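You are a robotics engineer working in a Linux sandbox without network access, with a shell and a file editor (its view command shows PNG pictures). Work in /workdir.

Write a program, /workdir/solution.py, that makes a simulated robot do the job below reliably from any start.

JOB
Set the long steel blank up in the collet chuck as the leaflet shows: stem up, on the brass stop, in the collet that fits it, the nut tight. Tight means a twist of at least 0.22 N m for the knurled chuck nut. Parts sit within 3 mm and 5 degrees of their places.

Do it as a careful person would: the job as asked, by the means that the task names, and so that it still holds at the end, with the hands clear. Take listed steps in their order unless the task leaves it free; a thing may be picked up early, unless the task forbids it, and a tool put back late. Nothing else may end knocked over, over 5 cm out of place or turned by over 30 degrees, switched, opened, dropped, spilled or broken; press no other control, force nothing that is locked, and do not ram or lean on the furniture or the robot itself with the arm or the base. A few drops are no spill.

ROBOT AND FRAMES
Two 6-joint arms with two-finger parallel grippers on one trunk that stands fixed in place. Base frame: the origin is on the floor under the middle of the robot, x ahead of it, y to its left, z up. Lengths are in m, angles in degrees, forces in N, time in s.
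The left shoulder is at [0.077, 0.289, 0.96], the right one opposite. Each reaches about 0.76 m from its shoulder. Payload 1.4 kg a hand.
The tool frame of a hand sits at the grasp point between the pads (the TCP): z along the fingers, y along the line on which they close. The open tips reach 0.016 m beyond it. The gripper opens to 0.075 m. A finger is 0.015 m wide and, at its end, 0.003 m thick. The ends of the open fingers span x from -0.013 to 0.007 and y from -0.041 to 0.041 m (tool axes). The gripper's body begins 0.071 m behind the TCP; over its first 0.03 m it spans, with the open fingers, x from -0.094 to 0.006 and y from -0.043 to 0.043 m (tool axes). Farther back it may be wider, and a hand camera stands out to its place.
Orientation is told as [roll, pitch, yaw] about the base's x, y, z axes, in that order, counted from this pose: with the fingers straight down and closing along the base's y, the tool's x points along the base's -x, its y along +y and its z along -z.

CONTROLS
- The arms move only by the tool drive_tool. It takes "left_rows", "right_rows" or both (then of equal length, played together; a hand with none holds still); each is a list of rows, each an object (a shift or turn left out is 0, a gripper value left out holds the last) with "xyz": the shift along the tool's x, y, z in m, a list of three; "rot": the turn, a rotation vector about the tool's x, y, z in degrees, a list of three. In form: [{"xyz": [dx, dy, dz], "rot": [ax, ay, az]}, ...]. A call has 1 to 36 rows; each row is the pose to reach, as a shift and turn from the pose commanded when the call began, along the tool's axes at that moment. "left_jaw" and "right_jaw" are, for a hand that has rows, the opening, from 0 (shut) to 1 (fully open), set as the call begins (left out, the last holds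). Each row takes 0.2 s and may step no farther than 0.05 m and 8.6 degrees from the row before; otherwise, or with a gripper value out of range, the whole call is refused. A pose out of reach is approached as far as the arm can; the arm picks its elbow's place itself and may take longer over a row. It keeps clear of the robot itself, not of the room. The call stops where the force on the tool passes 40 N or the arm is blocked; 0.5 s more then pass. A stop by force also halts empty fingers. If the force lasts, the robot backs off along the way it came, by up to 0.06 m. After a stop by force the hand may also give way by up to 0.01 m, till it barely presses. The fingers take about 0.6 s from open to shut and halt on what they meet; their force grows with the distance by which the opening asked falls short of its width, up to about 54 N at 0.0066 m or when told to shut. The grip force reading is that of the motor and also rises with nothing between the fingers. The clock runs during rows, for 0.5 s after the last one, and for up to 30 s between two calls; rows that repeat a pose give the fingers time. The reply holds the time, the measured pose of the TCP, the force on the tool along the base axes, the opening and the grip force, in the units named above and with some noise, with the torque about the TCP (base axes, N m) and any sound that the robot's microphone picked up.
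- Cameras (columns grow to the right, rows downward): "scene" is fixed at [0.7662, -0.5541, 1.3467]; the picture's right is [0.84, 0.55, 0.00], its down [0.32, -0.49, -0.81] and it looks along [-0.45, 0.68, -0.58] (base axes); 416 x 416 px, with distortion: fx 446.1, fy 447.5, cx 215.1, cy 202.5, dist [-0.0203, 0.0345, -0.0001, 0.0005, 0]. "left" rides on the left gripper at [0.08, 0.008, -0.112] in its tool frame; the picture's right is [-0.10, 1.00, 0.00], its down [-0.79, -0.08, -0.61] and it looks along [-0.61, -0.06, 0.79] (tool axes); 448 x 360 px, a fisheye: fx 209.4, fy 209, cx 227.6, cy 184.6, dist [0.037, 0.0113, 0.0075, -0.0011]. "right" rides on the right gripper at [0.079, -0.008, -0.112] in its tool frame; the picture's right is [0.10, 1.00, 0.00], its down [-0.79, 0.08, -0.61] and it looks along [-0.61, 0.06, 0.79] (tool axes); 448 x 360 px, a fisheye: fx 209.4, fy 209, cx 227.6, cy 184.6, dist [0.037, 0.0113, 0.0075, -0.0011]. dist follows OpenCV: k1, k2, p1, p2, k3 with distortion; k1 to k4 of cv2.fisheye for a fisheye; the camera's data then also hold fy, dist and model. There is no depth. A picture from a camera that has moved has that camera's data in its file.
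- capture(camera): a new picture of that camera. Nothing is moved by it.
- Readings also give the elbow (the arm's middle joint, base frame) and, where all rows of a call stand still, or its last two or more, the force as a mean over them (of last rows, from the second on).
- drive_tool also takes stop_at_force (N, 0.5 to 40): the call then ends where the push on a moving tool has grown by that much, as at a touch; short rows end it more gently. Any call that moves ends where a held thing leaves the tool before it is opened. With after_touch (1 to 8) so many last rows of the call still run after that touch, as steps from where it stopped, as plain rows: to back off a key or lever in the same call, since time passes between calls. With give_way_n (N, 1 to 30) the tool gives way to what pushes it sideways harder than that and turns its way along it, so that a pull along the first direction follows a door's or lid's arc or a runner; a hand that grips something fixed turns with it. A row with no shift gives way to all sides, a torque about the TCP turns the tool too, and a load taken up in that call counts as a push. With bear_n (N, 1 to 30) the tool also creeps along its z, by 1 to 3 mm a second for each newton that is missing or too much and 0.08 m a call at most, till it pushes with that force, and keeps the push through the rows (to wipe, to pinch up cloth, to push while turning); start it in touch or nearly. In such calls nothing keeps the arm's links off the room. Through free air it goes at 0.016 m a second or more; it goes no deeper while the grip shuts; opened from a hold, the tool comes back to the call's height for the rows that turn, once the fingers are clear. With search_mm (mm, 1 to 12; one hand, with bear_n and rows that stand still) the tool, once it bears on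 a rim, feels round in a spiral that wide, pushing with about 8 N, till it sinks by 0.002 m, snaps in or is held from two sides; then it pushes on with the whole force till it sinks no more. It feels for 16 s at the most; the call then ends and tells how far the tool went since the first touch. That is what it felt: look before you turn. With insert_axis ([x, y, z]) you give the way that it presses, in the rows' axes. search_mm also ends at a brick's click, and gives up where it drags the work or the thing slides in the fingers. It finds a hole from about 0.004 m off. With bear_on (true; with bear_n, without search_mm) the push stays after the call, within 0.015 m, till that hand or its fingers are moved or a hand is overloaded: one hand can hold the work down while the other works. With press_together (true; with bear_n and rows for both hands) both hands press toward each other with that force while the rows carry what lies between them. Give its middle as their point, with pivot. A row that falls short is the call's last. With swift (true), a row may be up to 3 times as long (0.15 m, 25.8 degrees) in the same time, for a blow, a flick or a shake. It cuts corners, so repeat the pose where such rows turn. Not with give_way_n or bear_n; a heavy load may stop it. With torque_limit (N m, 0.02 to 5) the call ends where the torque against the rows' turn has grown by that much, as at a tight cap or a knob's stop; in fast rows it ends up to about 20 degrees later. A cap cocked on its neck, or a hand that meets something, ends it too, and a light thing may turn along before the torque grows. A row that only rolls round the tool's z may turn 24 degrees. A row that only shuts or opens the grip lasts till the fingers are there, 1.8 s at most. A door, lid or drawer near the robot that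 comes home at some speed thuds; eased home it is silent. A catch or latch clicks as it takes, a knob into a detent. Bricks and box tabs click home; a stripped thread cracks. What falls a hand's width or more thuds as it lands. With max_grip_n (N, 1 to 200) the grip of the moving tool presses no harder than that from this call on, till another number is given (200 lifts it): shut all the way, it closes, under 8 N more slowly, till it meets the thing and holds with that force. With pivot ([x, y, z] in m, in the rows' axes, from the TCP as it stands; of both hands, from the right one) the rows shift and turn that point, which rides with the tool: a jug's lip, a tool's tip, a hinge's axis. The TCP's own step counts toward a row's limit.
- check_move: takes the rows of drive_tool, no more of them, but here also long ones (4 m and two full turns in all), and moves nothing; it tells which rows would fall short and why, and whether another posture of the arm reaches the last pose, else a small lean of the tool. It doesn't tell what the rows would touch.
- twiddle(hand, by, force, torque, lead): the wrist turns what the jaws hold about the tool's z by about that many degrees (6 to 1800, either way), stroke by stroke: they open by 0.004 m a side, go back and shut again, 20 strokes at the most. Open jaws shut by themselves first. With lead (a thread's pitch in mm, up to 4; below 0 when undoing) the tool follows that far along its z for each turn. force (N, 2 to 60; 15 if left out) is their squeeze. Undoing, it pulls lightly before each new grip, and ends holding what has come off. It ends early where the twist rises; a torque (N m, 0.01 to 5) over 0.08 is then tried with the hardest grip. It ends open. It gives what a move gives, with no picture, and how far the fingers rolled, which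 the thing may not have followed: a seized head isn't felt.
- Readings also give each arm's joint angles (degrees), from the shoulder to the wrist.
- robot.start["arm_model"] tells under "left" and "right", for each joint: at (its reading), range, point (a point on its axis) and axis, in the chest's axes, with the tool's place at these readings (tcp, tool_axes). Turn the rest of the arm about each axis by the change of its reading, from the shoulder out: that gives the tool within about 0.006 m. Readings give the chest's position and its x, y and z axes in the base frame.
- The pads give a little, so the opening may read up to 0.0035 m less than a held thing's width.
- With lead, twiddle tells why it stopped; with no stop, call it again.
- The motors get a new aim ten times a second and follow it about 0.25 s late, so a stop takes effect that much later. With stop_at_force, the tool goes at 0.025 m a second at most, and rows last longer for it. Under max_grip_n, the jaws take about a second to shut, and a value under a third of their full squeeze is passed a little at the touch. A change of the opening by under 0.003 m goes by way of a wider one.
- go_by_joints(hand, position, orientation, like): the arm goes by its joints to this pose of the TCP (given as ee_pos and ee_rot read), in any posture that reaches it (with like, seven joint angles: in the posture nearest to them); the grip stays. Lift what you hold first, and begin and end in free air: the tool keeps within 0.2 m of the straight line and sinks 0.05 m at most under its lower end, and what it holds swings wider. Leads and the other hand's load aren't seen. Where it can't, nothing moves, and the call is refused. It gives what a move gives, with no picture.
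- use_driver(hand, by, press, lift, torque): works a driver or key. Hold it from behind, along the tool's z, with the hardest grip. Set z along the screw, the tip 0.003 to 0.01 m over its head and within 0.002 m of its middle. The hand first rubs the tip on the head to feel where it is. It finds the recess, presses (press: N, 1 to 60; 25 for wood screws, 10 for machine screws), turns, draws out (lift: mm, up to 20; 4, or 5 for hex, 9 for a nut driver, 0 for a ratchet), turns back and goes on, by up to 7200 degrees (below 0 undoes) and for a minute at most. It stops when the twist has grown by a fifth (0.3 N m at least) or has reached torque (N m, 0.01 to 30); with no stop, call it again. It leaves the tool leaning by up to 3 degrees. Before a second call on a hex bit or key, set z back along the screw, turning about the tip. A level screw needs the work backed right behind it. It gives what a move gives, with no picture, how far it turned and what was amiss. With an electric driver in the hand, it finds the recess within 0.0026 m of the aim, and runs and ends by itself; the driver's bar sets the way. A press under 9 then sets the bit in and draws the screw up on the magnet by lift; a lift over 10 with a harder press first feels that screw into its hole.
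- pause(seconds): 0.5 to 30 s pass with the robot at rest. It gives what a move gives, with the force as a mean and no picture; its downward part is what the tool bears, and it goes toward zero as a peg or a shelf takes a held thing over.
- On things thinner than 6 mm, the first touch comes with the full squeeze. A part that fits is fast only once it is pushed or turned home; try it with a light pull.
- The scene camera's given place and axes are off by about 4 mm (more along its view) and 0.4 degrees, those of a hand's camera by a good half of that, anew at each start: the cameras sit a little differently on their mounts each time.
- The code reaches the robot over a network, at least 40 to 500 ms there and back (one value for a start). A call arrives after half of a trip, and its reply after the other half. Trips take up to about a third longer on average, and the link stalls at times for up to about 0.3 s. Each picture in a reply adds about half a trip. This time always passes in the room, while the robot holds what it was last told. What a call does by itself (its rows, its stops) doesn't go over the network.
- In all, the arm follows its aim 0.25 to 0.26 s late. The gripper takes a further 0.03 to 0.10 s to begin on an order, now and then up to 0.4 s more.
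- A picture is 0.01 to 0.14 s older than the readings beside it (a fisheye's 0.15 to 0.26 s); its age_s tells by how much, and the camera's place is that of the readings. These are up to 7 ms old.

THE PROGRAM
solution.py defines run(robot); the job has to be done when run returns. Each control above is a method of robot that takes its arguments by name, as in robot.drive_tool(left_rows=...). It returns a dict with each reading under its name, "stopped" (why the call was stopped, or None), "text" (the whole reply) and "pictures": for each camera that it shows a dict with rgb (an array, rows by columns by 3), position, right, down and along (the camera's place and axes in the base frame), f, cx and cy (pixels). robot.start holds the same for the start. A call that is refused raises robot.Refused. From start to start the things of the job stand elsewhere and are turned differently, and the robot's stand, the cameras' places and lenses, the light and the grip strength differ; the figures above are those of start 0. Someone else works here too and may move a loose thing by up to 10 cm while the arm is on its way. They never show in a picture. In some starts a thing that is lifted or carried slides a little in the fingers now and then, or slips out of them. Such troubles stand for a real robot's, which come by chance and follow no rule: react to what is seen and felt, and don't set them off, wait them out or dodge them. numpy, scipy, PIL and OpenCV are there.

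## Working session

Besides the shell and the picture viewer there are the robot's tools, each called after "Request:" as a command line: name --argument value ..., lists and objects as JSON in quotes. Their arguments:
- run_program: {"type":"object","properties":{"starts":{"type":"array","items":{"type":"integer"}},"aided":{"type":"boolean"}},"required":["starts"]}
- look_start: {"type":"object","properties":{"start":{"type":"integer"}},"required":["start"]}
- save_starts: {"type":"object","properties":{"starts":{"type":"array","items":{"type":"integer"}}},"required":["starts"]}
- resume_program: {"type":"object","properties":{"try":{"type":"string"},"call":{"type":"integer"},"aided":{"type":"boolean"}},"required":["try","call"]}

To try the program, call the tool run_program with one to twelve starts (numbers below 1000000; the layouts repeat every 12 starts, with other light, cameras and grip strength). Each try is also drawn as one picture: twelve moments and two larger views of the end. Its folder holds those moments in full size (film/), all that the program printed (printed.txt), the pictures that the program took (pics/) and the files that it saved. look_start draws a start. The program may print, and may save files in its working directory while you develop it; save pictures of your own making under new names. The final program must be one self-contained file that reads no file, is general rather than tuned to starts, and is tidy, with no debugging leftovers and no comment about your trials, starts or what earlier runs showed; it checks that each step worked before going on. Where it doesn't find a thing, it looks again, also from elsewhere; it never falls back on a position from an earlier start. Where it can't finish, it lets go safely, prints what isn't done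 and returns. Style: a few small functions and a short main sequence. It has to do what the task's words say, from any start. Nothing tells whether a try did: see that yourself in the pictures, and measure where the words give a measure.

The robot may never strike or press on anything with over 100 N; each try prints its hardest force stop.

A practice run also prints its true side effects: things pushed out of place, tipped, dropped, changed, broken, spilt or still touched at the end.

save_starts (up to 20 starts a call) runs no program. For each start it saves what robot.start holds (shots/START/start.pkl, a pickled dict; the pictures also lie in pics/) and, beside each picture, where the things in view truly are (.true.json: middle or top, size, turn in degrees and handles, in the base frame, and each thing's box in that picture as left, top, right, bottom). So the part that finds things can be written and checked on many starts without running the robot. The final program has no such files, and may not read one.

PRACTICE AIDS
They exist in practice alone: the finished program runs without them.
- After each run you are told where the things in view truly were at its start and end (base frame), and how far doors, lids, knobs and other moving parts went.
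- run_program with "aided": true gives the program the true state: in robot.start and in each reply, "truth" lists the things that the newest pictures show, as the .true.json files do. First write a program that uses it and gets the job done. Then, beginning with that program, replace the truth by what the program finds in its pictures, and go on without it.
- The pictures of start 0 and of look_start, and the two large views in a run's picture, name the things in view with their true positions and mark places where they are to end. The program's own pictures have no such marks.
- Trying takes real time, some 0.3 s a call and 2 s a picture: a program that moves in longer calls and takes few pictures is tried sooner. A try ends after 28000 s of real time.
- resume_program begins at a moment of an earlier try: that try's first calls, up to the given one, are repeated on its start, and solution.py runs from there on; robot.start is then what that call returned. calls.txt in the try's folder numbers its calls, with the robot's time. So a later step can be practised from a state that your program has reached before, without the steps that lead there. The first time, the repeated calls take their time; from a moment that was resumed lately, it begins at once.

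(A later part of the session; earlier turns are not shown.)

```bash
cd /workdir && wc -l dev/p*.py dev/dbg.py && cat dev/p1.py
```

```text
  294 dev/p1.py
  385 dev/p2.py
  160 dev/p3.py
  252 dev/p4.py
   47 dev/dbg.py
 1138 total
"""Set the long steel blank up in the collet chuck: brass stop, collet, blank, nut."""
import cv2
import numpy as np
from numpy.linalg import inv, norm
from scipy.spatial.transform import Rotation

MM, DEG = 0.001, np.pi / 180
X, Y, Z = np.eye(3)
BENCH, BOARD, MOUTH = 0.72, 0.01, 0.076


class Trouble(Exception):
    """A step did not work."""


class Lost(Trouble):
    """A part is no longer where it was."""


# ---------------------------------------------------------------- geometry

def pose(shift=(0, 0, 0), turn=(0, 0, 0)):
    """The 4 x 4 pose with this shift and this rotation vector."""
    frame = np.eye(4)
    frame[:3, :3], frame[:3, 3] = cv2.Rodrigues(np.array(turn, float))[0], shift
    return frame


def rotvec(frame):
    return Rotation.from_matrix(frame[:3, :3]).as_rotvec()


def placed(frame, points):
    return np.asarray(points) @ frame[:3, :3].T + frame[:3, 3]


def unit(vectors):
    return vectors / (norm(vectors, axis=-1, keepdims=True) + 1e-12)


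def heading(angle):
    return np.stack([np.cos(angle), np.sin(angle), 0 * angle], -1)


def turned_solid(*profile):
    """Points on a convex turned shape, given as (radius, height) pairs in mm."""
    return np.concatenate([r * heading(np.arange(0, 360, 7.5) * DEG) + z * Z for r, z in profile]) * MM


DOWN = pose(turn=np.pi * Y)


def hand_pose(point, yaw, lean):
    """Fingers down at the point, leaning forward by `lean` and closing on a level line."""
    return pose(point, yaw * Z) @ pose(turn=-lean * Y) @ DOWN


# ---------------------------------------------------------------- the robot's build

UPPER_ARM, FOREARM, WRIST_DROP, HAND = 0.264, np.array([-0.06, 0, 0.245]), 0.074, np.array([0.044, 0, 0.1663])
JOINT_RANGE = np.array([[-100, -60, 24, -88, -88, -118], [100, 118, 170, 88, 88, 118]]) * DEG
JAW = 0.075
FINGER = np.array([[-57, 1.9, -43.6], [-6.5, 0, 15.5], [5.7, 0, 15.2], [6.1, 2.55, 15.6],
                   [6.1, 7.4, -11.8], [7.5, 25.5, -58.8]]) * MM


def links(sign, q):
    """The frames of the elbow, the wrist and the TCP at these joint angles."""
    elbow = pose([0.06, 0.3 * sign, 0.96], q[0] * Z) @ pose(0.02 * X, q[1] * Y) @ pose(UPPER_ARM * Z, q[2] * Y)
    wrist = elbow @ pose(FOREARM, (q[3] - np.pi) * Y)
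    return elbow, wrist, wrist @ pose(-WRIST_DROP * Z, q[4] * X) @ pose(turn=q[5] * Z) @ DOWN @ pose(HAND)


def joints(sign, tcp):
    """The joint angles for a pose of the TCP; out of reach, the elbow comes out straight."""
    x, y, z = placed(tcp, -HAND) - [0.06, 0.3 * sign, 0.96]
    swing = np.arctan2(y, x)
    rest = pose(turn=-swing * Z) @ tcp @ DOWN
    pitch = np.arctan2(rest[0, 2], rest[2, 2])
    out, up = np.hypot(x, y) - 0.02 + WRIST_DROP * np.sin(pitch), z + WRIST_DROP * np.cos(pitch)
    fore = norm(FOREARM)
    bend = np.arccos(np.clip((out ** 2 + up ** 2 - UPPER_ARM ** 2 - fore ** 2) / (2 * UPPER_ARM * fore), -1, 1))
    shoulder = np.arctan2(out, up) - np.arctan2(fore * np.sin(bend), UPPER_ARM + fore * np.cos(bend))
    elbow = bend + np.arctan2(-FOREARM[0], FOREARM[2])
    return np.array([swing, shoulder, elbow, pitch + np.pi - shoulder - elbow,
                     -np.arcsin(rest[1, 2]), np.arctan2(rest[1, 0], rest[1, 1])])


def joint_room(q):
    return min((q - JOINT_RANGE[0]).min(), (JOINT_RANGE[1] - q).min())


# ---------------------------------------------------------------- estimation

class Belief:
    """A Kalman filter over named quantities: the errors of the arms and the places of things."""

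    def __init__(self):
        self.mean, self.cov, self.slots = np.zeros(0), np.zeros((0, 0)), {}

    def __getitem__(self, name):
        return self.mean[self.slots[name]]

    def __contains__(self, name):
        return name in self.slots

    def put(self, name, mean, sigma):
        """Start a quantity afresh."""
        if name not in self:
            self.slots[name] = len(self.mean) + np.arange(len(mean))
            self.mean, self.cov = np.pad(self.mean, (0, len(mean))), np.pad(self.cov, (0, len(mean)))
        self.loosen(name, sigma, keep=0)
        self.mean[self.slots[name]] = mean

    def loosen(self, name, sigma, keep=1):
        """Scale a quantity by `keep` and let it drift by `sigma`."""
        at, scale = self.slots[name], np.ones(len(self.mean))
        scale[at] = keep
        self.mean, self.cov = self.mean * scale, self.cov * np.outer(scale, scale)
        self.cov[at, at] += np.square(sigma)

    def update(self, names, misfit, trust=1):
        """Take in measurements. misfit() gives a row for each, in sigmas; outliers lose their weight."""
        at = np.concatenate([self.slots[name] for name in names])
        prior = self.mean.copy()
        for tolerance in (60, 20, 8, 4, 3, 3):
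            miss, slopes = misfit(), []
            for i in at:
                self.mean[i] += 1e-6
                slopes.append((misfit() - miss) / 1e-6)
                self.mean[i] -= 1e-6
            weight = trust / np.sqrt(1 + (miss ** 2).sum(1, keepdims=True) / tolerance ** 2)
            slope = (slopes * weight).reshape(len(at), -1).T
            spread = self.cov[:, at] @ slope.T
            gain = spread @ inv(slope @ spread[at] + np.eye(miss.size))
            self.mean = prior + gain @ (slope @ (self.mean - prior)[at] - (miss * weight).ravel())
        self.cov = self.cov - gain @ spread.T
        self.cov = (self.cov + self.cov.T) / 2


# ---------------------------------------------------------------- pictures

BRIGHT, RED, YELLOW, BLUE = np.float32([[0.7, 0.3, 0], [1, -0.7, -0.3], [0.8, 0.2, -1], [-0.8, -0.2, 1]])


def is_green(r, g, b):
    return (g > 1.08 * r) & (g > 1.08 * b) & (g > 30)


def is_teal(r, g, b):
    return (b > 1.17 * r) & (g > 1.1 * r) & (b > 0.98 * g) & (b < 1.35 * g)


def is_white(r, g, b):
    return (r > 115) & (g < 1.08 * r)


def is_brass(r, g, b):
    return (r > 1.4 * b) & (g > 1.4 * b) & (g > 0.65 * r)


def is_red(r, g, b):
    return (r > 1.12 * g) & (r - g > 3.5 * (g - b)) & (r > 1.15 * b) & (r > 60)


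def is_black(r, g, b):
    return (r < 64) & (g < 60) & (g < 1.12 * r + 5)


def is_grey(r, g, b):
    return (r < 115) & (g < 1.06 * r) & (b < 1.25 * r)


def is_plastic(r, g, b):
    return (r > 1.6 * g) & (g > 1.4 * b) | (b > 1.8 * r) & (b > 1.4 * g)


class View:
    """A picture, balanced on the green of the bench, and the way from places to its pixels."""

    def __init__(self, picture, arm=None):
        self.lens, self.arm = picture, arm
        self.given = np.eye(4)
        self.given[:3] = np.transpose([picture[key] for key in ("right", "down", "along", "position")])
        rgb = np.float32(picture["rgb"])
        r, g, b = cv2.split(cv2.blur(rgb, (5, 5)) + 4)
        bench = rgb[(g * g > 1.25 * r * b) & (g > 35)]
        self.rgb = rgb * np.float32([95, 112, 95]) / np.median(bench, 0) if len(bench) > 500 else rgb
        self.open = cv2.erode(np.uint8(r + g + b > 18), np.ones((3, 3)), borderValue=0)
        if arm:
            self.q, self.width = arm.q, arm.width
            self.open = cv2.circle(self.open * 0, (round(picture["cx"]), round(picture["cy"])), 238, 1, -1)
            for piece in arm.pieces():
                corners = cv2.convexHull(np.int32(self.pixels(piece, arm.mount()).round()))
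                cv2.fillConvexPoly(self.open, corners, 0)
            self.open = cv2.erode(self.open, np.ones((3, 3)), borderValue=0)

    def hand(self):
        return self.arm.tcp(self.q)

    def camera(self):
        return self.hand() @ self.arm.mount() if self.arm else self.given

    def pixels(self, points, camera=None):
        x, y, z = np.moveaxis(placed(inv(self.camera() if camera is None else camera), points), -1, 0)
        lens, radius = self.lens, np.hypot(x, y) + 1e-9
        fisheye = lens.get("model") == "fisheye"
        ideal = np.arctan2(radius, z) if fisheye else radius / np.maximum(z, 0.01)
        terms = enumerate(lens.get("dist", [])[:4 if fisheye else 2], 1)
        scale = ideal * (1 + sum(k * ideal ** (2 * n) for n, k in terms)) / radius
        return np.stack([lens["cx"] + lens["f"] * x * scale, lens["cy"] + lens.get("fy", lens["f"]) * y * scale], -1)

    def at(self, pixels):
        """The colours at an array of pixels; NaN where the camera sees nothing or its own hand."""
        table = np.float32(pixels).reshape(len(pixels), -1, 2)
        colours = cv2.remap(self.rgb, table, None, cv2.INTER_CUBIC)
        colours[cv2.remap(self.open, table, None, cv2.INTER_NEAREST) == 0] = np.nan
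        return colours.reshape(*np.shape(pixels)[:-1], 3)

    def tone(self, tint, pixels):
        """How much of a tint there is at these pixels, on a scale on which shade only adds a constant."""
        return np.log(np.maximum(self.at(pixels), 0) / 100 + 0.2) @ tint * 100

    def shows(self, test, points):
        return test(*np.moveaxis(self.at(self.pixels(points)) + 4, -1, 0))


def grid(centre, half, step):
    ticks = np.arange(-round(half / step), round(half / step) + 1) * step
    return centre + ticks[:, None, None] * X + ticks[None, :, None] * Y


def share(mask, inner, outer, step):
    """For each cell of a grid, the share of the ring round it in which the mask holds."""
    radius = norm(grid(0, outer, step), axis=2)
    ring = np.float32((radius >= inner) & (radius <= outer))
    return cv2.filter2D(np.float32(mask), -1, ring / ring.sum(), borderType=cv2.BORDER_CONSTANT)


def summit(before, top, after):
    """Where the parabola through three evenly spaced values has its top."""
    return np.clip(0.5 * (before - after) / np.minimum(before - 2 * top + after, -1e-6), -1, 1)


# name: tint, inner and outer radius, darkness of the middle, height
RINGS = {"chuck": (BRIGHT, 2.0 * MM, 4.9 * MM, 0.9, BENCH + 12 * MM),
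         "yellow ring": (YELLOW, 5 * MM, 10.7 * MM, 0, BENCH + 46 * MM),
         "blue ring": (BLUE, 4 * MM, 10.7 * MM, 0, BENCH + 46 * MM),
         "collet seat": (BRIGHT, 10.2 * MM, 13.7 * MM, 0, BENCH + 17.3 * MM),
         "stop seat": (BRIGHT, 8.5 * MM, 12.2 * MM, 0, BENCH + 14.5 * MM)}
BOLTS = np.array([[-41, -32.5, 0], [41, -32.5, 0], [41, 32.5, 0], [-41, 32.5, 0]]) * MM


def ring_matches(view, name, centre, reach, step=0.5 * MM):
    """Where, near a place, the view shows a level ring of this kind: (likeness, place), the best first."""
    tint, inner, outer, dark, height = RINGS[name]
    radius = norm(grid(0, outer + 2.5 * MM, step), axis=2)
    disc = np.float32(radius <= outer + 2.2 * MM)
    ring = np.float32((1 + dark) * np.tanh((radius - inner) / (0.9 * MM)) - np.tanh((radius - outer) / (0.9 * MM)))
    ring = (ring - np.average(ring, weights=disc)) * disc
    places = grid(np.r_[centre[:2], height], reach + outer + 2.5 * MM, step)
    patch = view.tone(tint, view.pixels(places))
    hidden, patch = np.float32(np.isnan(patch)), np.nan_to_num(patch)
    fit, total, squares, hidden = (cv2.matchTemplate(a, b, cv2.TM_CCORR) for a, b in
                                   ((patch, ring), (patch, disc), (patch ** 2, disc), (hidden, disc)))
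    like = fit / norm(ring) / np.sqrt(abs(squares - total ** 2 / disc.sum()) + 25 * disc.sum())
    peaks = (like == cv2.dilate(like, np.ones((7, 7)))) & (like > 0.6) & (hidden < 0.5)
    found = [(like[i, j], places[i + len(disc) // 2, j + len(disc) // 2]
              + step * (summit(*like[i - 1:i + 2, j]) * X + summit(*like[i, j - 1:j + 2]) * Y))
             for i, j in np.argwhere(peaks[1:-1, 1:-1]) + 1]
    return sorted(found, key=lambda match: -match[0])


def edges(image, pixels, normals, reach):
    """The steepest fall of an image along each normal, or of a colour image the steepest change: place, steepness."""
    steps = np.arange(-reach - 1.5, reach + 1.51, 0.5)
    profile = image(pixels[:, None] + steps[:, None] * normals[:, None])
    fall = profile[:, :-4] + profile[:, 1:-3] - profile[:, 3:-1] - profile[:, 4:]
    fall = (fall if fall.ndim == 2 else norm(fall, axis=2)) / 3
    rows, best = np.arange(len(fall)), np.nan_to_num(fall[:, 1:-1]).argmax(1) + 1
    offset = steps[best + 2] + 0.5 * summit(fall[rows, best - 1], fall[rows, best], fall[rows, best + 1])
    return pixels + np.nan_to_num(offset)[:, None] * normals, np.where(abs(offset) < reach, fall[rows, best], 0)


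def outline(view, frame, solid, count=48):
    """Points of a convex solid evenly along its outline in a view, and the outward normals there."""
    pixels = view.pixels(placed(frame, solid))
    hull = cv2.convexHull(np.float32(pixels), returnPoints=False)[:, 0]
    hull = np.r_[hull, hull[0]]
    sides = np.diff(pixels[hull], axis=0)
    run = np.r_[0, np.cumsum(norm(sides, axis=1))]
    spots = (np.arange(count) + 0.5) * run[-1] / count
    points = np.transpose([np.interp(spots, run, column) for column in solid[hull].T])
    return points, unit(sides[np.searchsorted(run, spots) - 1] @ [[0, -1], [1, 0]])
```

```bash
cd /workdir && cat dev/p2.py
```

```text
# ---------------------------------------------------------------- arms

class Arm:
    """An arm. Its poses are the true ones: the readings, corrected by the errors learnt from pictures."""

    PLAY = np.array([0.07, 0.06, 0.06, 0.1, 0.1, 0.12]) * DEG
    BACKLASH = 0.127 * DEG

    def __init__(self, robot, belief, side):
        self.robot, self.belief, self.side, self.sign = robot, belief, side, 1 if side == "left" else -1
        self.errors = [side + kind for kind in (" offsets", " sag", " play", " mount", " shoulder")]
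        sigmas = (np.array([1.2, 1.8, 1.5, 2.5, 2.5, 2.5]) * DEG, np.full(3, 0.2 * DEG), self.PLAY,
                  np.array([2.2, 1.5, 2.4, 3, 3, 3]) * MM, np.array([6, 6, 2]) * MM)
        for name, sigma in zip(self.errors, sigmas):
            belief.put(name, 0 * sigma, sigma)
        self.q = np.zeros(6)
        self.note(robot.start)
        self.given_mount = inv(self.reading) @ View(robot.start["pictures"][side]).given
        self.seen_at, self.calibrated, self.held = self.q, False, None

    def note(self, reply, swings=()):
        """Keep the readings of a reply. The first joint trails its motor, which came by way of `swings`."""
        turn = Rotation.from_euler("xyz", reply[self.side + "_ee_rot"], degrees=True).as_rotvec()
        self.reading = pose(reply[self.side + "_ee_pos"], turn) @ DOWN
        q, swing = joints(self.sign, self.reading), self.q[0]
        for motor in [motor for motor in swings if abs(motor - q[0]) > 0.5 * DEG] + [q[0]]:
            swing = np.clip(swing, motor - self.BACKLASH, motor + self.BACKLASH)
        self.q, self.width = np.r_[swing, q[1:]], reply[self.side + "_grip_width"]
        self.force = np.array(reply.get(self.side + "_mean force", reply[self.side + "_contact_force"]))
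        self.torque = np.array(reply[self.side + "_wrist_torque"])
        return reply["stopped"]

    def error(self, q):
        """How far the joints truly are from these readings: offsets, play, and sag and slack under gravity."""
        offsets, sag, play = (self.belief[name] for name in self.errors[:3])
        levers = np.sin(np.cumsum(q[1:4]))
        slack = self.BACKLASH * np.tanh([14 * levers[2], -6 * q[4]])
        return offsets + play + np.r_[0, (sag + 0.33 * DEG) * levers, 0, 0] + np.r_[0, 0, 0, slack, 0]

    def tcp(self, q=None):
        q = self.q if q is None else q
        return pose(self.belief[self.errors[4]]) @ links(self.sign, q + self.error(q))[2]

    def readings_at(self, tcp):
        q = joints(self.sign, pose(-self.belief[self.errors[4]]) @ tcp)
        return q - self.error(q - self.error(q))

    def room(self, tcp):
        """How far the joints are from their limits at a pose."""
        q = self.readings_at(tcp)
        return min(joint_room(q), joint_room(q + self.error(q)) + 6 * DEG)

    def mount(self):
        shift, turn = self.belief[self.errors[3]].reshape(2, 3)
        return pose(shift) @ self.given_mount @ pose(turn=turn)

    def pieces(self):
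        """The convex pieces of the hand that its camera sees, in the tool frame."""
        finger = np.r_[FINGER, [[0.007, 0.025, -0.073], [-0.08, 0, -0.073]]] + self.width / 2 * Y
        body = [[x, y * side, z] for x, y, z in ((0.006, 0.06, -0.068), (-0.03, 0.06, -0.058), (-0.01, 0.03, -0.14))
                for side in (-1, 0, 1)]
        return [finger[1:5], finger[1:5] * [1, -1, 1], finger[[0, 1, 4, 5, 6, 7]],
                finger[[0, 1, 4, 5, 6, 7]] * [1, -1, 1], np.array(body)]

    def spheres(self, tcp, width):
        """Spheres (x, y, z, radius) that cover the arm's end and its load."""
        elbow, wrist, _ = links(self.sign, joints(self.sign, tcp))
        finger = np.array([[3, 1, 13, 3], [-4, 1, 13, 3], [3, 2, 3, 4], [-13, 2, 3, 4], [2, 3, -10, 5], [-23, 3, -10, 5],
                           [0, 6, -25, 7], [-34, 6, -25, 7], [-4, 10, -43, 10], [-45, 10, -43, 10],
                           [-7, 12, -64, 14], [-36, 12, -64, 14], [-66, 12, -64, 14]]) * MM + [0, width / 2, 0, 0]
        body = np.array([[x, y, -80, 20] for x in (-14, -44, -76) for y in (-26, 0, 26)]
                        + [[-44, 0, -120, 34], [-44, 0, -165, 38], [10, 0, -125, 8], [40, 0, -124, 8],
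                           [65, 0, -123, 12], [88, 8 * self.sign, -122, 18]]) * MM
        spheres = np.r_[finger, finger * [1, -1, 1, 1], body]
        if self.held:
            spheres = np.r_[spheres, np.c_[placed(self.held.anchor, self.held.rim_spheres), np.full(12, 0.004)]]
        spheres[:, :3] = placed(tcp, spheres[:, :3])
        forearm = np.linspace(elbow[:3, 3], wrist[:3, 3], 4)
        return np.r_[spheres, np.c_[np.r_[forearm, placed(wrist, [[0.06, 0, -WRIST_DROP]])], np.full(5, 0.045)]]

    def drive(self, poses, width=None, **options):
        """Go through these poses; tell why the move was stopped, if it was."""
        way = np.array([self.readings_at(tcp) for tcp in poses])
        steps = [inv(links(self.sign, self.q)[2]) @ links(self.sign, q)[2] for q in way]
        rows = [{"xyz": step[:3, 3].tolist(), "rot": (rotvec(step) / DEG).tolist()} for step in steps]
        if width is not None:
            options[self.side + "_jaw"] = float(np.clip(width / JAW, 0, 1))
        stopped = self.note(self.robot.drive_tool(**{self.side + "_rows": rows}, **options), way[:, 0])
        self.check_grip()
        return stopped

    def check_grip(self):
        if self.held and self.width < 1.3 * self.held.radius:
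            part = self.let_go()
            part.fallen = True
            raise Lost(f"the {part.name} slipped out of the fingers")

    def let_go(self):
        """Open the fingers from what they hold."""
        part, self.held = self.held, None
        part.put(part.frame(), (1, 1, 1), (1, 1))
        self.drive([self.tcp()] * 2, 2 * part.radius + 0.012)
        return part

    def line(self, goal, step=0.02, fraction=1):
        """The poses on the straight way to a goal, or on a fraction of that way."""
        start = self.tcp()
        way = inv(start) @ goal
        count = int(np.clip(max(norm(way[:3, 3]) / step, norm(rotvec(way)) / (6 * DEG)) + 1, 1, 32))
        return [start @ pose(way[:3, 3] * t, rotvec(way) * t) for t in np.linspace(0, fraction, count + 1)[1:]]

    def view(self):
        """A new picture from this hand, at rest."""
        self.note(self.robot.pause(seconds=0.5))
        self.check_grip()
        keep = np.exp(-abs(self.q - self.seen_at).max() / (30 * DEG) - 0.06)
        self.belief.loosen(self.errors[2], self.PLAY * np.sqrt(1 - keep ** 2), keep)
        self.seen_at = self.q
        return View(self.robot.capture(camera=self.side)["pictures"][self.side], self)


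# ---------------------------------------------------------------- the bench

class Bench:
    """What is known of the bench: its landmarks, the parts and what stands in the way."""

    def __init__(self, robot):
        self.robot, self.belief = robot, Belief()
        self.arms = [Arm(robot, self.belief, side) for side in ("left", "right")]
        self.views, self.posts, self.loose = [], {}, make_parts(self.belief)
        self.arm = self.leaflet = None

    def chuck(self, height):
        return np.r_[self.belief["chuck"][:2], BENCH + height]

    def landmarks(self):
        marks = [("chuck", bolt) for bolt in placed(pose(self.chuck(0), self.belief["chuck"][2] * Z), BOLTS)]
        marks += [(name, self.belief[name]) for name in list(RINGS)[1:] if name in self.belief]
        return [(name, np.r_[place[:2], RINGS[name][-1]]) for name, place in marks]

    def register(self, view, seen):
        """Correct the arm and the landmarks by the places at which a view shows landmarks {index: place}."""
        pixels = view.pixels(list(seen.values()))
        names = [self.landmarks()[i][0] for i in seen]
        sigma = np.array([[0.2 if name == "chuck" else 0.5 if "seat" in name else 0.3] for name in names])
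        self.belief.update(view.arm.errors + sorted(set(names)), lambda: (
            view.pixels(np.array([place for _, place in self.landmarks()])[list(seen)]) - pixels) / sigma)

    def look(self, arm):
        """Take a picture from a hand and learn from the landmarks in it where the hand is."""
        view, seen = arm.view(), {}
        for i, (name, place) in enumerate(self.landmarks()):
            sight = view.camera()[:3, 3] - place
            if sight[2] > (0.6 if "seat" in name else 0.35) * norm(sight):
                seen.update({i: found for _, found in ring_matches(view, name, place, 0.008 if arm.calibrated else 0.012)[:1]})
        if seen:
            self.register(view, seen)
        self.views.append(view)
        return view

    def vacant(self, places):
        """Which of these places are before the leaflet and not taken by a landmark."""
        vacant = placed(inv(self.leaflet), places)[..., 0] < 0.005
        for _, mark in self.landmarks()[4:]:
            vacant &= norm((places - mark)[..., :2], axis=-1) > 0.02
        return vacant

    def clearance(self, spheres, but=()):
        """The least distance of these spheres from the bench and what stands on it."""
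        centres, radii = spheres[:, :3], spheres[:, 3]
        gaps = [centres[:, 2] - BENCH + np.where(radii > 0.011, -0.008, 0.015)]
        if self.leaflet is not None:
            gaps.append(-placed(inv(self.leaflet), centres)[:, 0])
        parts = {part.name: part.posts() for part in self.loose if part.anchor is not None and not part.holder}
        for name, posts in {**self.posts, **parts}.items():
            for x, y, radius, top in posts if name not in but else ():
                beside, above = np.hypot(centres[:, 0] - x, centres[:, 1] - y) - radius, centres[:, 2] - top
                gaps.append(np.where(np.minimum(beside, above) > 0, np.hypot(beside, above), np.maximum(beside, above)))
        return (np.min(gaps, 0) - radii).min()


def route(bench, arm, goal, width):
    """The way to a goal, up, across and down, that keeps clear of things with the least lift."""
    def ascent(tcp):
        way, inward = [tcp], -heading(arm.readings_at(tcp)[0])
        for lift in np.arange(0.01, BENCH + 0.28 - tcp[2, 3], 0.01):
            tries = (pose(lift * Z + back * inward) @ tcp for back in np.arange(0, lift, 0.005))
            way += [next((raised for raised in tries if arm.room(raised) > 0), way[-1])]
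        return way[::2]

    best, ascents = None, (ascent(arm.tcp()), ascent(goal))
    for height in BENCH + np.arange(0.04, 0.29, 0.03):
        up, down = (way[:1] + [tcp for tcp in way[1:] if tcp[2, 3] < height] for way in ascents)
        ends = arm.readings_at(up[-1]), arm.readings_at(down[-1])
        across = np.linspace(*ends, int(abs(ends[1] - ends[0]).sum() / (7.5 * DEG)) + 2)
        way = up[1:] + [arm.tcp(q) for q in across[1:-1]] + down[::-1]
        gaps = np.array([bench.clearance(arm.spheres(tcp, max(width, arm.width))) for tcp in way])
        cost = (np.maximum(0, 0.015 - gaps) ** 2).sum() + 2e-4 * height
        if best is None or cost < best[0]:
            best = cost, way
    return best[1]


def travel(bench, arm, goal, width=None):
    """Take a hand to a goal through free air."""
    way = route(bench, arm, goal, width or 0)
    for first in range(0, len(way), 20):
        stopped = arm.drive(way[first:first + 20], width if first == 0 else None)
        if stopped:
            raise Trouble("the arm was stopped on its way: " + stopped)


def park(bench, arm):
    travel(bench, arm, hand_pose([0.19, 0.4 * arm.sign, 1.0], 20 * DEG * arm.sign, 0))


def strain(bench, arm, tcp, width, but=()):
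    """How awkward a pose is: 0 with room to spare, infinite out of reach or in collision."""
    room = arm.room(tcp)
    gap = bench.clearance(arm.spheres(tcp, width), but) if room > 0 else -1
    return np.inf if gap < 0 else max(0, 1 - room / (12 * DEG)) ** 2 + 3 * max(0, 1 - gap / 0.018) ** 2


def vantage(bench, arm, point, yaw, lean, back=0.12):
    """A pose from which the hand looks at a point, as near to this yaw and lean as it can."""
    def cost(option):
        return strain(bench, arm, option[1], JAW) + option[0]

    options = [(abs(a) / 40 + abs(b * DEG - lean) / (20 * DEG), hand_pose(point, yaw + a * DEG, b * DEG) @ pose(-back * Z))
               for a in range(-90, 91, 15) for b in range(0, 51, 10)]
    best = min(options, key=cost)
    return best[1] if cost(best) < np.inf else None


# ---------------------------------------------------------------- finding things

def chuck_candidates(views):
    """Places that look like the chuck's teal plate on the green bench, the likeliest first."""
    step = 4 * MM
    places, score = grid([0.45, 0, BENCH + 0.012], 0.64, step)[85:-75], 0
    for view in views:
        sight = view.camera()[:3, 3] - places
        teal = view.shows(is_teal, places) & (sight[..., 2] > 0.5 * norm(sight, axis=2))
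        like = share(teal, 0.02, 0.046, step) * (1 - share(teal, 0.062, 0.08, step)) ** 4
        like *= share(view.shows(is_green, places), 0.06, 0.08, step)
        score = score + (0.5 * cv2.dilate(like, np.ones((15, 15))) + 0.1 * like if view.arm else like)
    for _ in range(4):
        best = places[np.unravel_index(score.argmax(), score.shape)]
        if score.max() > 0.15:
            yield best
        score[norm(places - best, axis=2) < 0.09] = 0


def find_leaflet(views, chuck):
    """The frame of the leaflet's face, x pointing into it; its foot runs along the bench's front edge."""
    depths, best = np.arange(-0.16, 0.34, 0.003), (0.5, None)
    for angle in np.arange(-80, 81) * DEG:
        places = np.r_[chuck[:2], BENCH + 0.002] + depths[:, None, None] * heading(angle)
        places = places + np.arange(-0.2, 0.25, 0.01)[:, None] * heading(angle - np.pi / 2)
        green, white = (np.array([view.shows(test, places) for view in views]) for test in (is_green, is_white))
        foot = (green[:, :-4] & white[:, 4:]).any(0).mean(1) * (depths[2:-2] > 0.12)
        front = (~green[:, :-4] & green[:, 4:]).any(0).mean(1) * (depths[2:-2] < -0.04)
        foot = np.convolve(foot, [0.3, 0.4, 0.3], "same")
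        if foot.max() + front.max() / 2 > best[0]:
            best = foot.max() + front.max() / 2, pose(places[foot.argmax() + 2, 20], angle * Z)
    return None if best[1] is None else best[1] @ pose(turn=20 * DEG * Y)


def find_bolts(view, near):
    """The turn of the chuck's plate and the places of its bolts {index: place}, if the view shows three."""
    found = ring_matches(view, "chuck", near, 0.1, 0.6 * MM)[:14]
    best = (0, None)
    for a, b in ((a, b) for _, a in found for _, b in found if abs(norm(a - b) - 2 * BOLTS[1, 0]) < 0.01):
        turn = np.arctan2(*(b - a)[1::-1])
        corners = placed(pose(a, turn * Z), (BOLTS - BOLTS[0]) * norm(a - b) / (2 * BOLTS[1, 0]))
        bolts = {i: match for i in range(4) for match in found[::-1] if norm(match[1] - corners[i]) < 0.007}
        score = sum(like for like, _ in bolts.values())
        if len(bolts) > 2 and score > best[0] and view.shows(is_teal, grid(corners.mean(0), 0.04, 0.004)).mean() > 0.1:
            best = score, (turn, {i: bolts[i][1] for i in bolts})
    return best[1]


def fit_mount(arm, views):
    """Learn where the camera sits from the outline of the open fingers."""
    light = cv2.GaussianBlur(np.mean([view.rgb @ BRIGHT for view in views], 0), (0, 0), 0.7)
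    sides = np.diff(FINGER, axis=0)
    spots = np.r_[np.linspace(0.35, 0.95, 8), 1.3, 1.6, 2.4, 2.5, 2.6, np.linspace(3.15, 3.85, 6), np.linspace(4.1, 4.7, 8)]
    along = sides[spots.astype(int)]
    points = FINGER[spots.astype(int)] + along * (spots % 1)[:, None] + JAW / 2 * Y
    points, along = np.r_[points, points * [1, -1, 1]], np.r_[along, along * [-1, 1, -1]]

    def pixels(shift=0):
        return views[0].pixels(points + shift * along, arm.mount())

    for reach, sigma in ((9, 4), (4, 2), (2, 0.4)):
        normals = unit(pixels(0.01) - pixels()) @ [[0, -1], [1, 0]]
        image = -np.log(light + 10) if reach > 2 else -light
        found, _ = edges(lambda at: cv2.remap(image, np.float32(at), None, cv2.INTER_CUBIC), pixels(), normals, reach)
        arm.belief.update(arm.errors[3:], lambda: ((pixels() - found) * normals).sum(1, keepdims=True) / sigma)


def bearing(arm, point):
    return np.arctan2(point[1] - 0.3 * arm.sign, point[0] - 0.06)


def sight_chuck(bench, arm, near):
    """Look for the chuck's bolts near a place; if they are there, tie this arm to them."""
    for turn, lean, aside in ((0, 0, 0.03), (40, 0, 0.03), (-40, 0, 0.03), (0, 10, -0.02)):
        point = near + aside * heading(bearing(arm, near))
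        goal = vantage(bench, arm, point, bearing(arm, near) + turn * DEG, lean * DEG, 0.14)
        if goal is None:
            continue
        travel(bench, arm, goal, JAW)
        view = arm.view()
        found = find_bolts(view, near)
        if found:
            if "chuck" not in bench.belief:
                bench.belief.put("chuck", np.r_[near[:2], found[0]], [0.015, 0.015, 0.2])
            halves = round((found[0] - bench.belief["chuck"][2]) / np.pi)
            bench.register(view, {(i + 2 * halves) % 4: place for i, place in found[1].items()})
            bench.views.append(view)
            return True
    return False


def find_rings(bench):
    """Take the coloured rings and the empty seats on the boards as further landmarks."""
    for name in list(RINGS)[1:]:
        if name in bench.belief:
            continue
        found = [match for view in bench.views[-3:] for match in ring_matches(view, name, bench.chuck(0), 0.26, 1.3 * MM)[:3]
                 if match[0] > 0.75 and all(norm(match[1] - place) > 0.03 for _, place in bench.landmarks())]
        votes = [sum(like for like, other in found if norm(other - place) < 0.005) for _, place in found]
        if max(votes, default=0) > 1.6:
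            bench.belief.put(name, found[np.argmax(votes)][1][:2], 0.005)


def calibrate(bench, arm):
    """Look at the chuck and its surroundings from several sides, to learn the errors of an arm."""
    for turn, lean, aside in ((35, 0, 0), (70, 0, 0.04), (40, 20, 0.08), (0, 35, 0), (-35, 15, 0.06), (-70, 0, 0), (0, 15, 0.08)):
        yaw = bearing(arm, bench.chuck(0)) + arm.sign * turn * DEG
        goal = vantage(bench, arm, bench.chuck(0.012) + aside * heading(yaw), yaw, lean * DEG, 0.13)
        if goal is not None:
            travel(bench, arm, goal, JAW)
            bench.look(arm)
            find_rings(bench)
    fit_mount(arm, [view for view in bench.views if view.arm is arm])
    arm.calibrated = True


def find_posts(bench):
    """Upright cylinders (x, y, radius, top) round the chuck, the spare collets and the hose parts."""
    places = grid(bench.chuck(0.035), 0.42, 0.006)
    plastic = sum(view.shows(is_plastic, places) for view in bench.views)
    seen = sum(view.shows(lambda r, g, b: r == r, places) for view in bench.views)
    hoses = []
    for place in places[(plastic > 0.7 * seen) & (seen > 1) & (placed(inv(bench.leaflet), places)[..., 0] < -0.01)]:
        if all(norm(place[:2] - post[:2]) > 0.01 for post in hoses):
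            hoses.append((*place[:2], 0.012, BENCH + 0.068))
    return {"hoses": hoses,
            "chuck": [(*bench.chuck(0)[:2], radius, BENCH + top) for radius, top in ((0.031, 0.032), (0.023, 0.052))],
            "nose": [(*bench.chuck(0)[:2], 0.015, BENCH + MOUTH)],
            "marks": [(x, y, 0.014, z) for _, (x, y, z) in bench.landmarks()]}


def survey(bench):
    views = [View(bench.robot.start["pictures"][arm.side], arm) for arm in bench.arms]
    for arm in bench.arms:
        park(bench, arm)
    scene = View(bench.robot.capture(camera="scene")["pictures"]["scene"])
    for near in chuck_candidates(views + [scene]):
        if bench.leaflet is None:
            bench.leaflet = find_leaflet([scene], near)
        arm = bench.arm = bench.arms[0 if near[1] > -0.02 else 1]
        bench.posts["all"] = [(*near[:2], 0.5, BENCH + 0.1)]
        if sight_chuck(bench, arm, near):
            calibrate(bench, arm)
            for part in bench.loose:
                locate(bench, bench.views, part)
            bench.posts = find_posts(bench)
            return
        park(bench, arm)
    raise Trouble("the chuck was not found")
```

```bash
cd /workdir && cat dev/p3.py
```

```text
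# ---------------------------------------------------------------- the parts

class Look:
    """A convex turned piece of a part: its colour, the share of it that has this colour, and what it is seen on."""

    def __init__(self, colour, tint, fill, ground, *profile):
        self.colour, self.tint, self.fill, self.ground, self.solid = colour, tint, fill, ground, turned_solid(*profile)
        (radius, high), low, round_about = np.max(profile, 0), profile[0][1], heading(np.arange(12) * 30 * DEG)
        heights = np.interp(round_about[:, :1], [-0.7, 0.7], [low, high]) * Z
        self.probes = np.r_[0.7 * radius * round_about + 0.85 * heights + 0.15 * heights.mean(0),
                            (radius + 5) * round_about + heights + 3 * round_about[:, :1] * Z] * MM

    def likeness(self, views, places, axis):
        """For each of these places of the part's foot, how much the views look like the piece there."""
        total, weight = 0, 0.2 * len(views) ** 0.5
        for view in views:
            sight = places - view.camera()[:3, 3]
            side = unit(np.cross(axis, sight))
            axes = np.stack([np.cross(axis, side) * np.sign(sight @ axis)[:, None], side, axis + 0 * side], 1)
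            colours = np.moveaxis(view.at(view.pixels(places[:, None] + self.probes @ axes)) + 4, -1, 0)
            seen, same, ground = (mask.reshape(-1, 2, 12).mean(2).T for mask in
                                  (np.isfinite(colours[0]), self.colour(*colours), self.ground(*colours)))
            (inside, outside), ground = same / (seen + 1e-3), ground[1] / (seen[1] + 1e-3)
            like = np.minimum(inside / self.fill, 1) * (1 - outside) ** 2 * np.minimum(0.45 + ground, 1)
            total, weight = total + like * seen.prod(0), weight + seen.prod(0)
        return total / weight


class Part:
    """A turned part. Its frame lies at its foot, z along its axis. Sizes are given in mm: where it is gripped,
    and how high its foot is where it stands, where it meets the chuck, where it is let go and where it sits."""

    def __init__(self, belief, name, sizes, heights, *looks):
        self.belief, self.name, self.all_looks = belief, name, looks
        self.radius, self.length, self.grip = np.multiply(sizes, MM)
        self.stand, self.rim, self.drop, self.seat = np.multiply(heights, MM)
        self.rim_spheres = turned_solid((sizes[0] - 3, 3), (sizes[0] - 3, sizes[1] / 3))[::8]
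        self.anchor, self.holder, self.looks, self.fallen = None, None, looks, False

    def put(self, frame, shift, tilt, holder=None):
        """Take the part to be at this pose, give or take these shifts (mm) and tilts (degrees) about its grip."""
        self.anchor, self.holder = inv(holder.tcp()) @ frame if holder else frame, holder
        self.doubt = np.r_[np.multiply(shift, MM), np.multiply(tilt, DEG), 0]
        self.looks = self.all_looks[:1] if holder else self.looks_at(frame)
        self.belief.put(self.name, np.zeros(6), self.doubt)

    def looks_at(self, frame):
        """A second look is that of the sleeve in which the part stands."""
        return self.all_looks if frame[2, 2] > 0.9 and frame[2, 3] < BENCH + 0.02 else self.all_looks[:1]

    def frame(self):
        frame = self.anchor @ pose(self.grip * Z) @ pose(*self.belief[self.name].reshape(2, 3)) @ pose(-self.grip * Z)
        return self.holder.tcp() @ frame if self.holder else frame

    def foot(self):
        return self.frame()[:3, 3]

    def posts(self):
        frame = self.frame()
        spine = placed(frame, np.linspace(0, self.length * Z, 6)[0 if frame[2, 2] < 0.9 else 5:])
        return [(x, y, self.radius, z + self.radius * norm(frame[:2, 2])) for x, y, z in spine]

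    def attitudes(self):
        """The poses in which it can rest, on the bench or on a board."""
        if not self.fallen:
            return [pose((BENCH + self.stand) * Z)]
        lying = pose(self.radius * Z, (82 if self.name == "collet" else 90) * DEG * Y) @ pose(-self.grip * Z)
        return ([pose((BENCH + level) * Z) for level in {self.stand, BOARD}]
                + [pose((BENCH + level) * Z, turn * DEG * Z) @ lying for level in (0, BOARD) for turn in range(0, 360, 15)])


def make_parts(belief):
    brass = Look(is_brass, YELLOW, 0.9, is_green, (6.5, 0), (8, 1.5), (8, 28.5), (6.5, 30))
    rings = Look(is_red, RED, 0.35, is_green, (12.3, 26), (12.8, 29.5), (10.2, 36))
    stem = Look(is_black, -BRIGHT, 0.3, lambda r, g, b: g > 55, (2.1, 65), (2.1, 85))
    sleeve = Look(is_white, BRIGHT, 0.55, is_grey, (9.5, 0), (9.5, 15))
    knurl = Look(is_black, -BRIGHT, 0.85, is_green, (21, 0), (21, 21.5), (17, 26))
    return [Part(belief, "stop", (8.3, 30, 23), (0, 76, 64, 20), brass),
            Part(belief, "collet", (13, 36, 31), (0, 76, 56, 50), rings),
            Part(belief, "blank", (6, 85, 55), (10, 86, 52, 50), stem, sleeve),
            Part(belief, "nut", (21, 26, 16), (0, 93, 70, 68), knurl)]


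def spot(bench, views, part, attitudes, near, reach, step=2 * MM):
    """Search views for a part in one of these attitudes round a place: (likeness, frame)."""
    first, best, hits = part.all_looks[0], (0, None), {}
    for attitude in attitudes:
        middle = placed(attitude, first.solid.mean(0))
        level = round(middle[2], 3)
        if level not in hits:
            places = grid(np.r_[near[:2], middle[2]], reach, step)
            shown = sum(cv2.dilate(np.uint8(view.shows(first.colour, places)), np.ones((11, 11))) for view in views)
            hits[level] = places[(shown > 0.4 * shown.max()) & bench.vacant(places)][:30000]
        feet, looks = hits[level] + attitude[:3, 3] - middle, part.looks_at(attitude)
        if len(feet):
            like = np.prod([look.likeness(views, feet, attitude[:3, 2]) for look in looks], 0) ** (1 / len(looks))
            peak = (norm(feet - feet[like.argmax()], axis=1) < 0.007) & (like >= 0.9 * like.max())
            if like.max() > best[0]:
                best = like.max(), pose(feet[peak].mean(0), rotvec(attitude))
    log('spot', part.name, round(best[0], 2), *([] if best[1] is None else [best[1][:3, 3].round(4) * 1000, best[1][:3, 2]]), tr(part.name))
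    return best


def fit(bench, view, part, reaches=(6, 3, 2)):
    """Fit a part's outline to a view; tell what share of the outline was found there."""
    belief = bench.belief
    belief.put("swell", np.zeros(2), 0.4)
    prior = belief.mean.copy(), belief.cov
    for reach in reaches:
        rows = []
        for n, look in enumerate(part.looks):
            points, normals = outline(view, part.frame(), look.solid)
            found, steep = edges(lambda at: view.tone(look.tint, at), view.pixels(placed(part.frame(), points)), normals, reach)
            rows.append(np.c_[points, normals, found, np.full(len(found), n)][steep > 8])
        points, normals, found, which = np.split(np.concatenate(rows), [3, 5, 7], axis=1)
        belief.mean, belief.cov = prior[0].copy(), prior[1]
        if len(points) < 10:
            return 0

        def misfit():
            miss = (view.pixels(placed(part.frame(), points)) - found) * normals
            return (miss.sum(1, keepdims=True) + belief["swell"][which.astype(int)]) / 0.3

        belief.update(view.arm.errors + [part.name, "swell"], misfit, trust=0.3)
    share = (abs(misfit()) < 2.5).sum() / 48 / len(part.looks)
    note_fit(view, part, found, points, share)
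    return share


def locate(bench, views, part, least=0.5):
    """Search the whole work place for a part; tell whether it was found."""
    like, frame = spot(bench, views, part, part.attitudes(), bench.chuck(0) + 0.08 * bench.leaflet[:3, 0], 0.36)
    if like > least:
        part.put(frame, *(((4, 4, 4), (8, 8)) if part.fallen else ((5, 5, 0.1), (0.3, 0.3))))
    return like > least


def hunt(bench, part):
    """Look for a part from several sides: where it last was, then all over the work place."""
    last = [] if part.anchor is None else [part.foot()]
    for point in last + [bench.chuck(0) + bench.leaflet[:3, :2] @ spot for spot in ((0.08, 0), (0.1, -0.15), (0.08, 0.12))]:
        point = np.r_[point[:2], BENCH + 0.02]
        arm = min(bench.arms, key=lambda arm: abs(point[1] - 0.3 * arm.sign) - 0.2 * arm.calibrated - 0.2 * (arm is bench.arm))
        use(bench, arm)
        views = [bench.look(arm)]
        for turn in (-35, 0, 35):
            goals = (vantage(bench, arm, point, bearing(arm, point) + turn * DEG, 5 * DEG, back) for back in (0.13, 0.2, 0.27))
            goal = next((goal for goal in goals if goal is not None), None)
            if goal is not None:
                travel(bench, arm, goal, JAW)
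                views.append(bench.look(arm))
        for other in bench.loose:
            if other is not part:
                locate(bench, views, other, 0.7)
        if locate(bench, views, part):
            return
        part.fallen = True
    raise Trouble(f"the {part.name} was not found")
```

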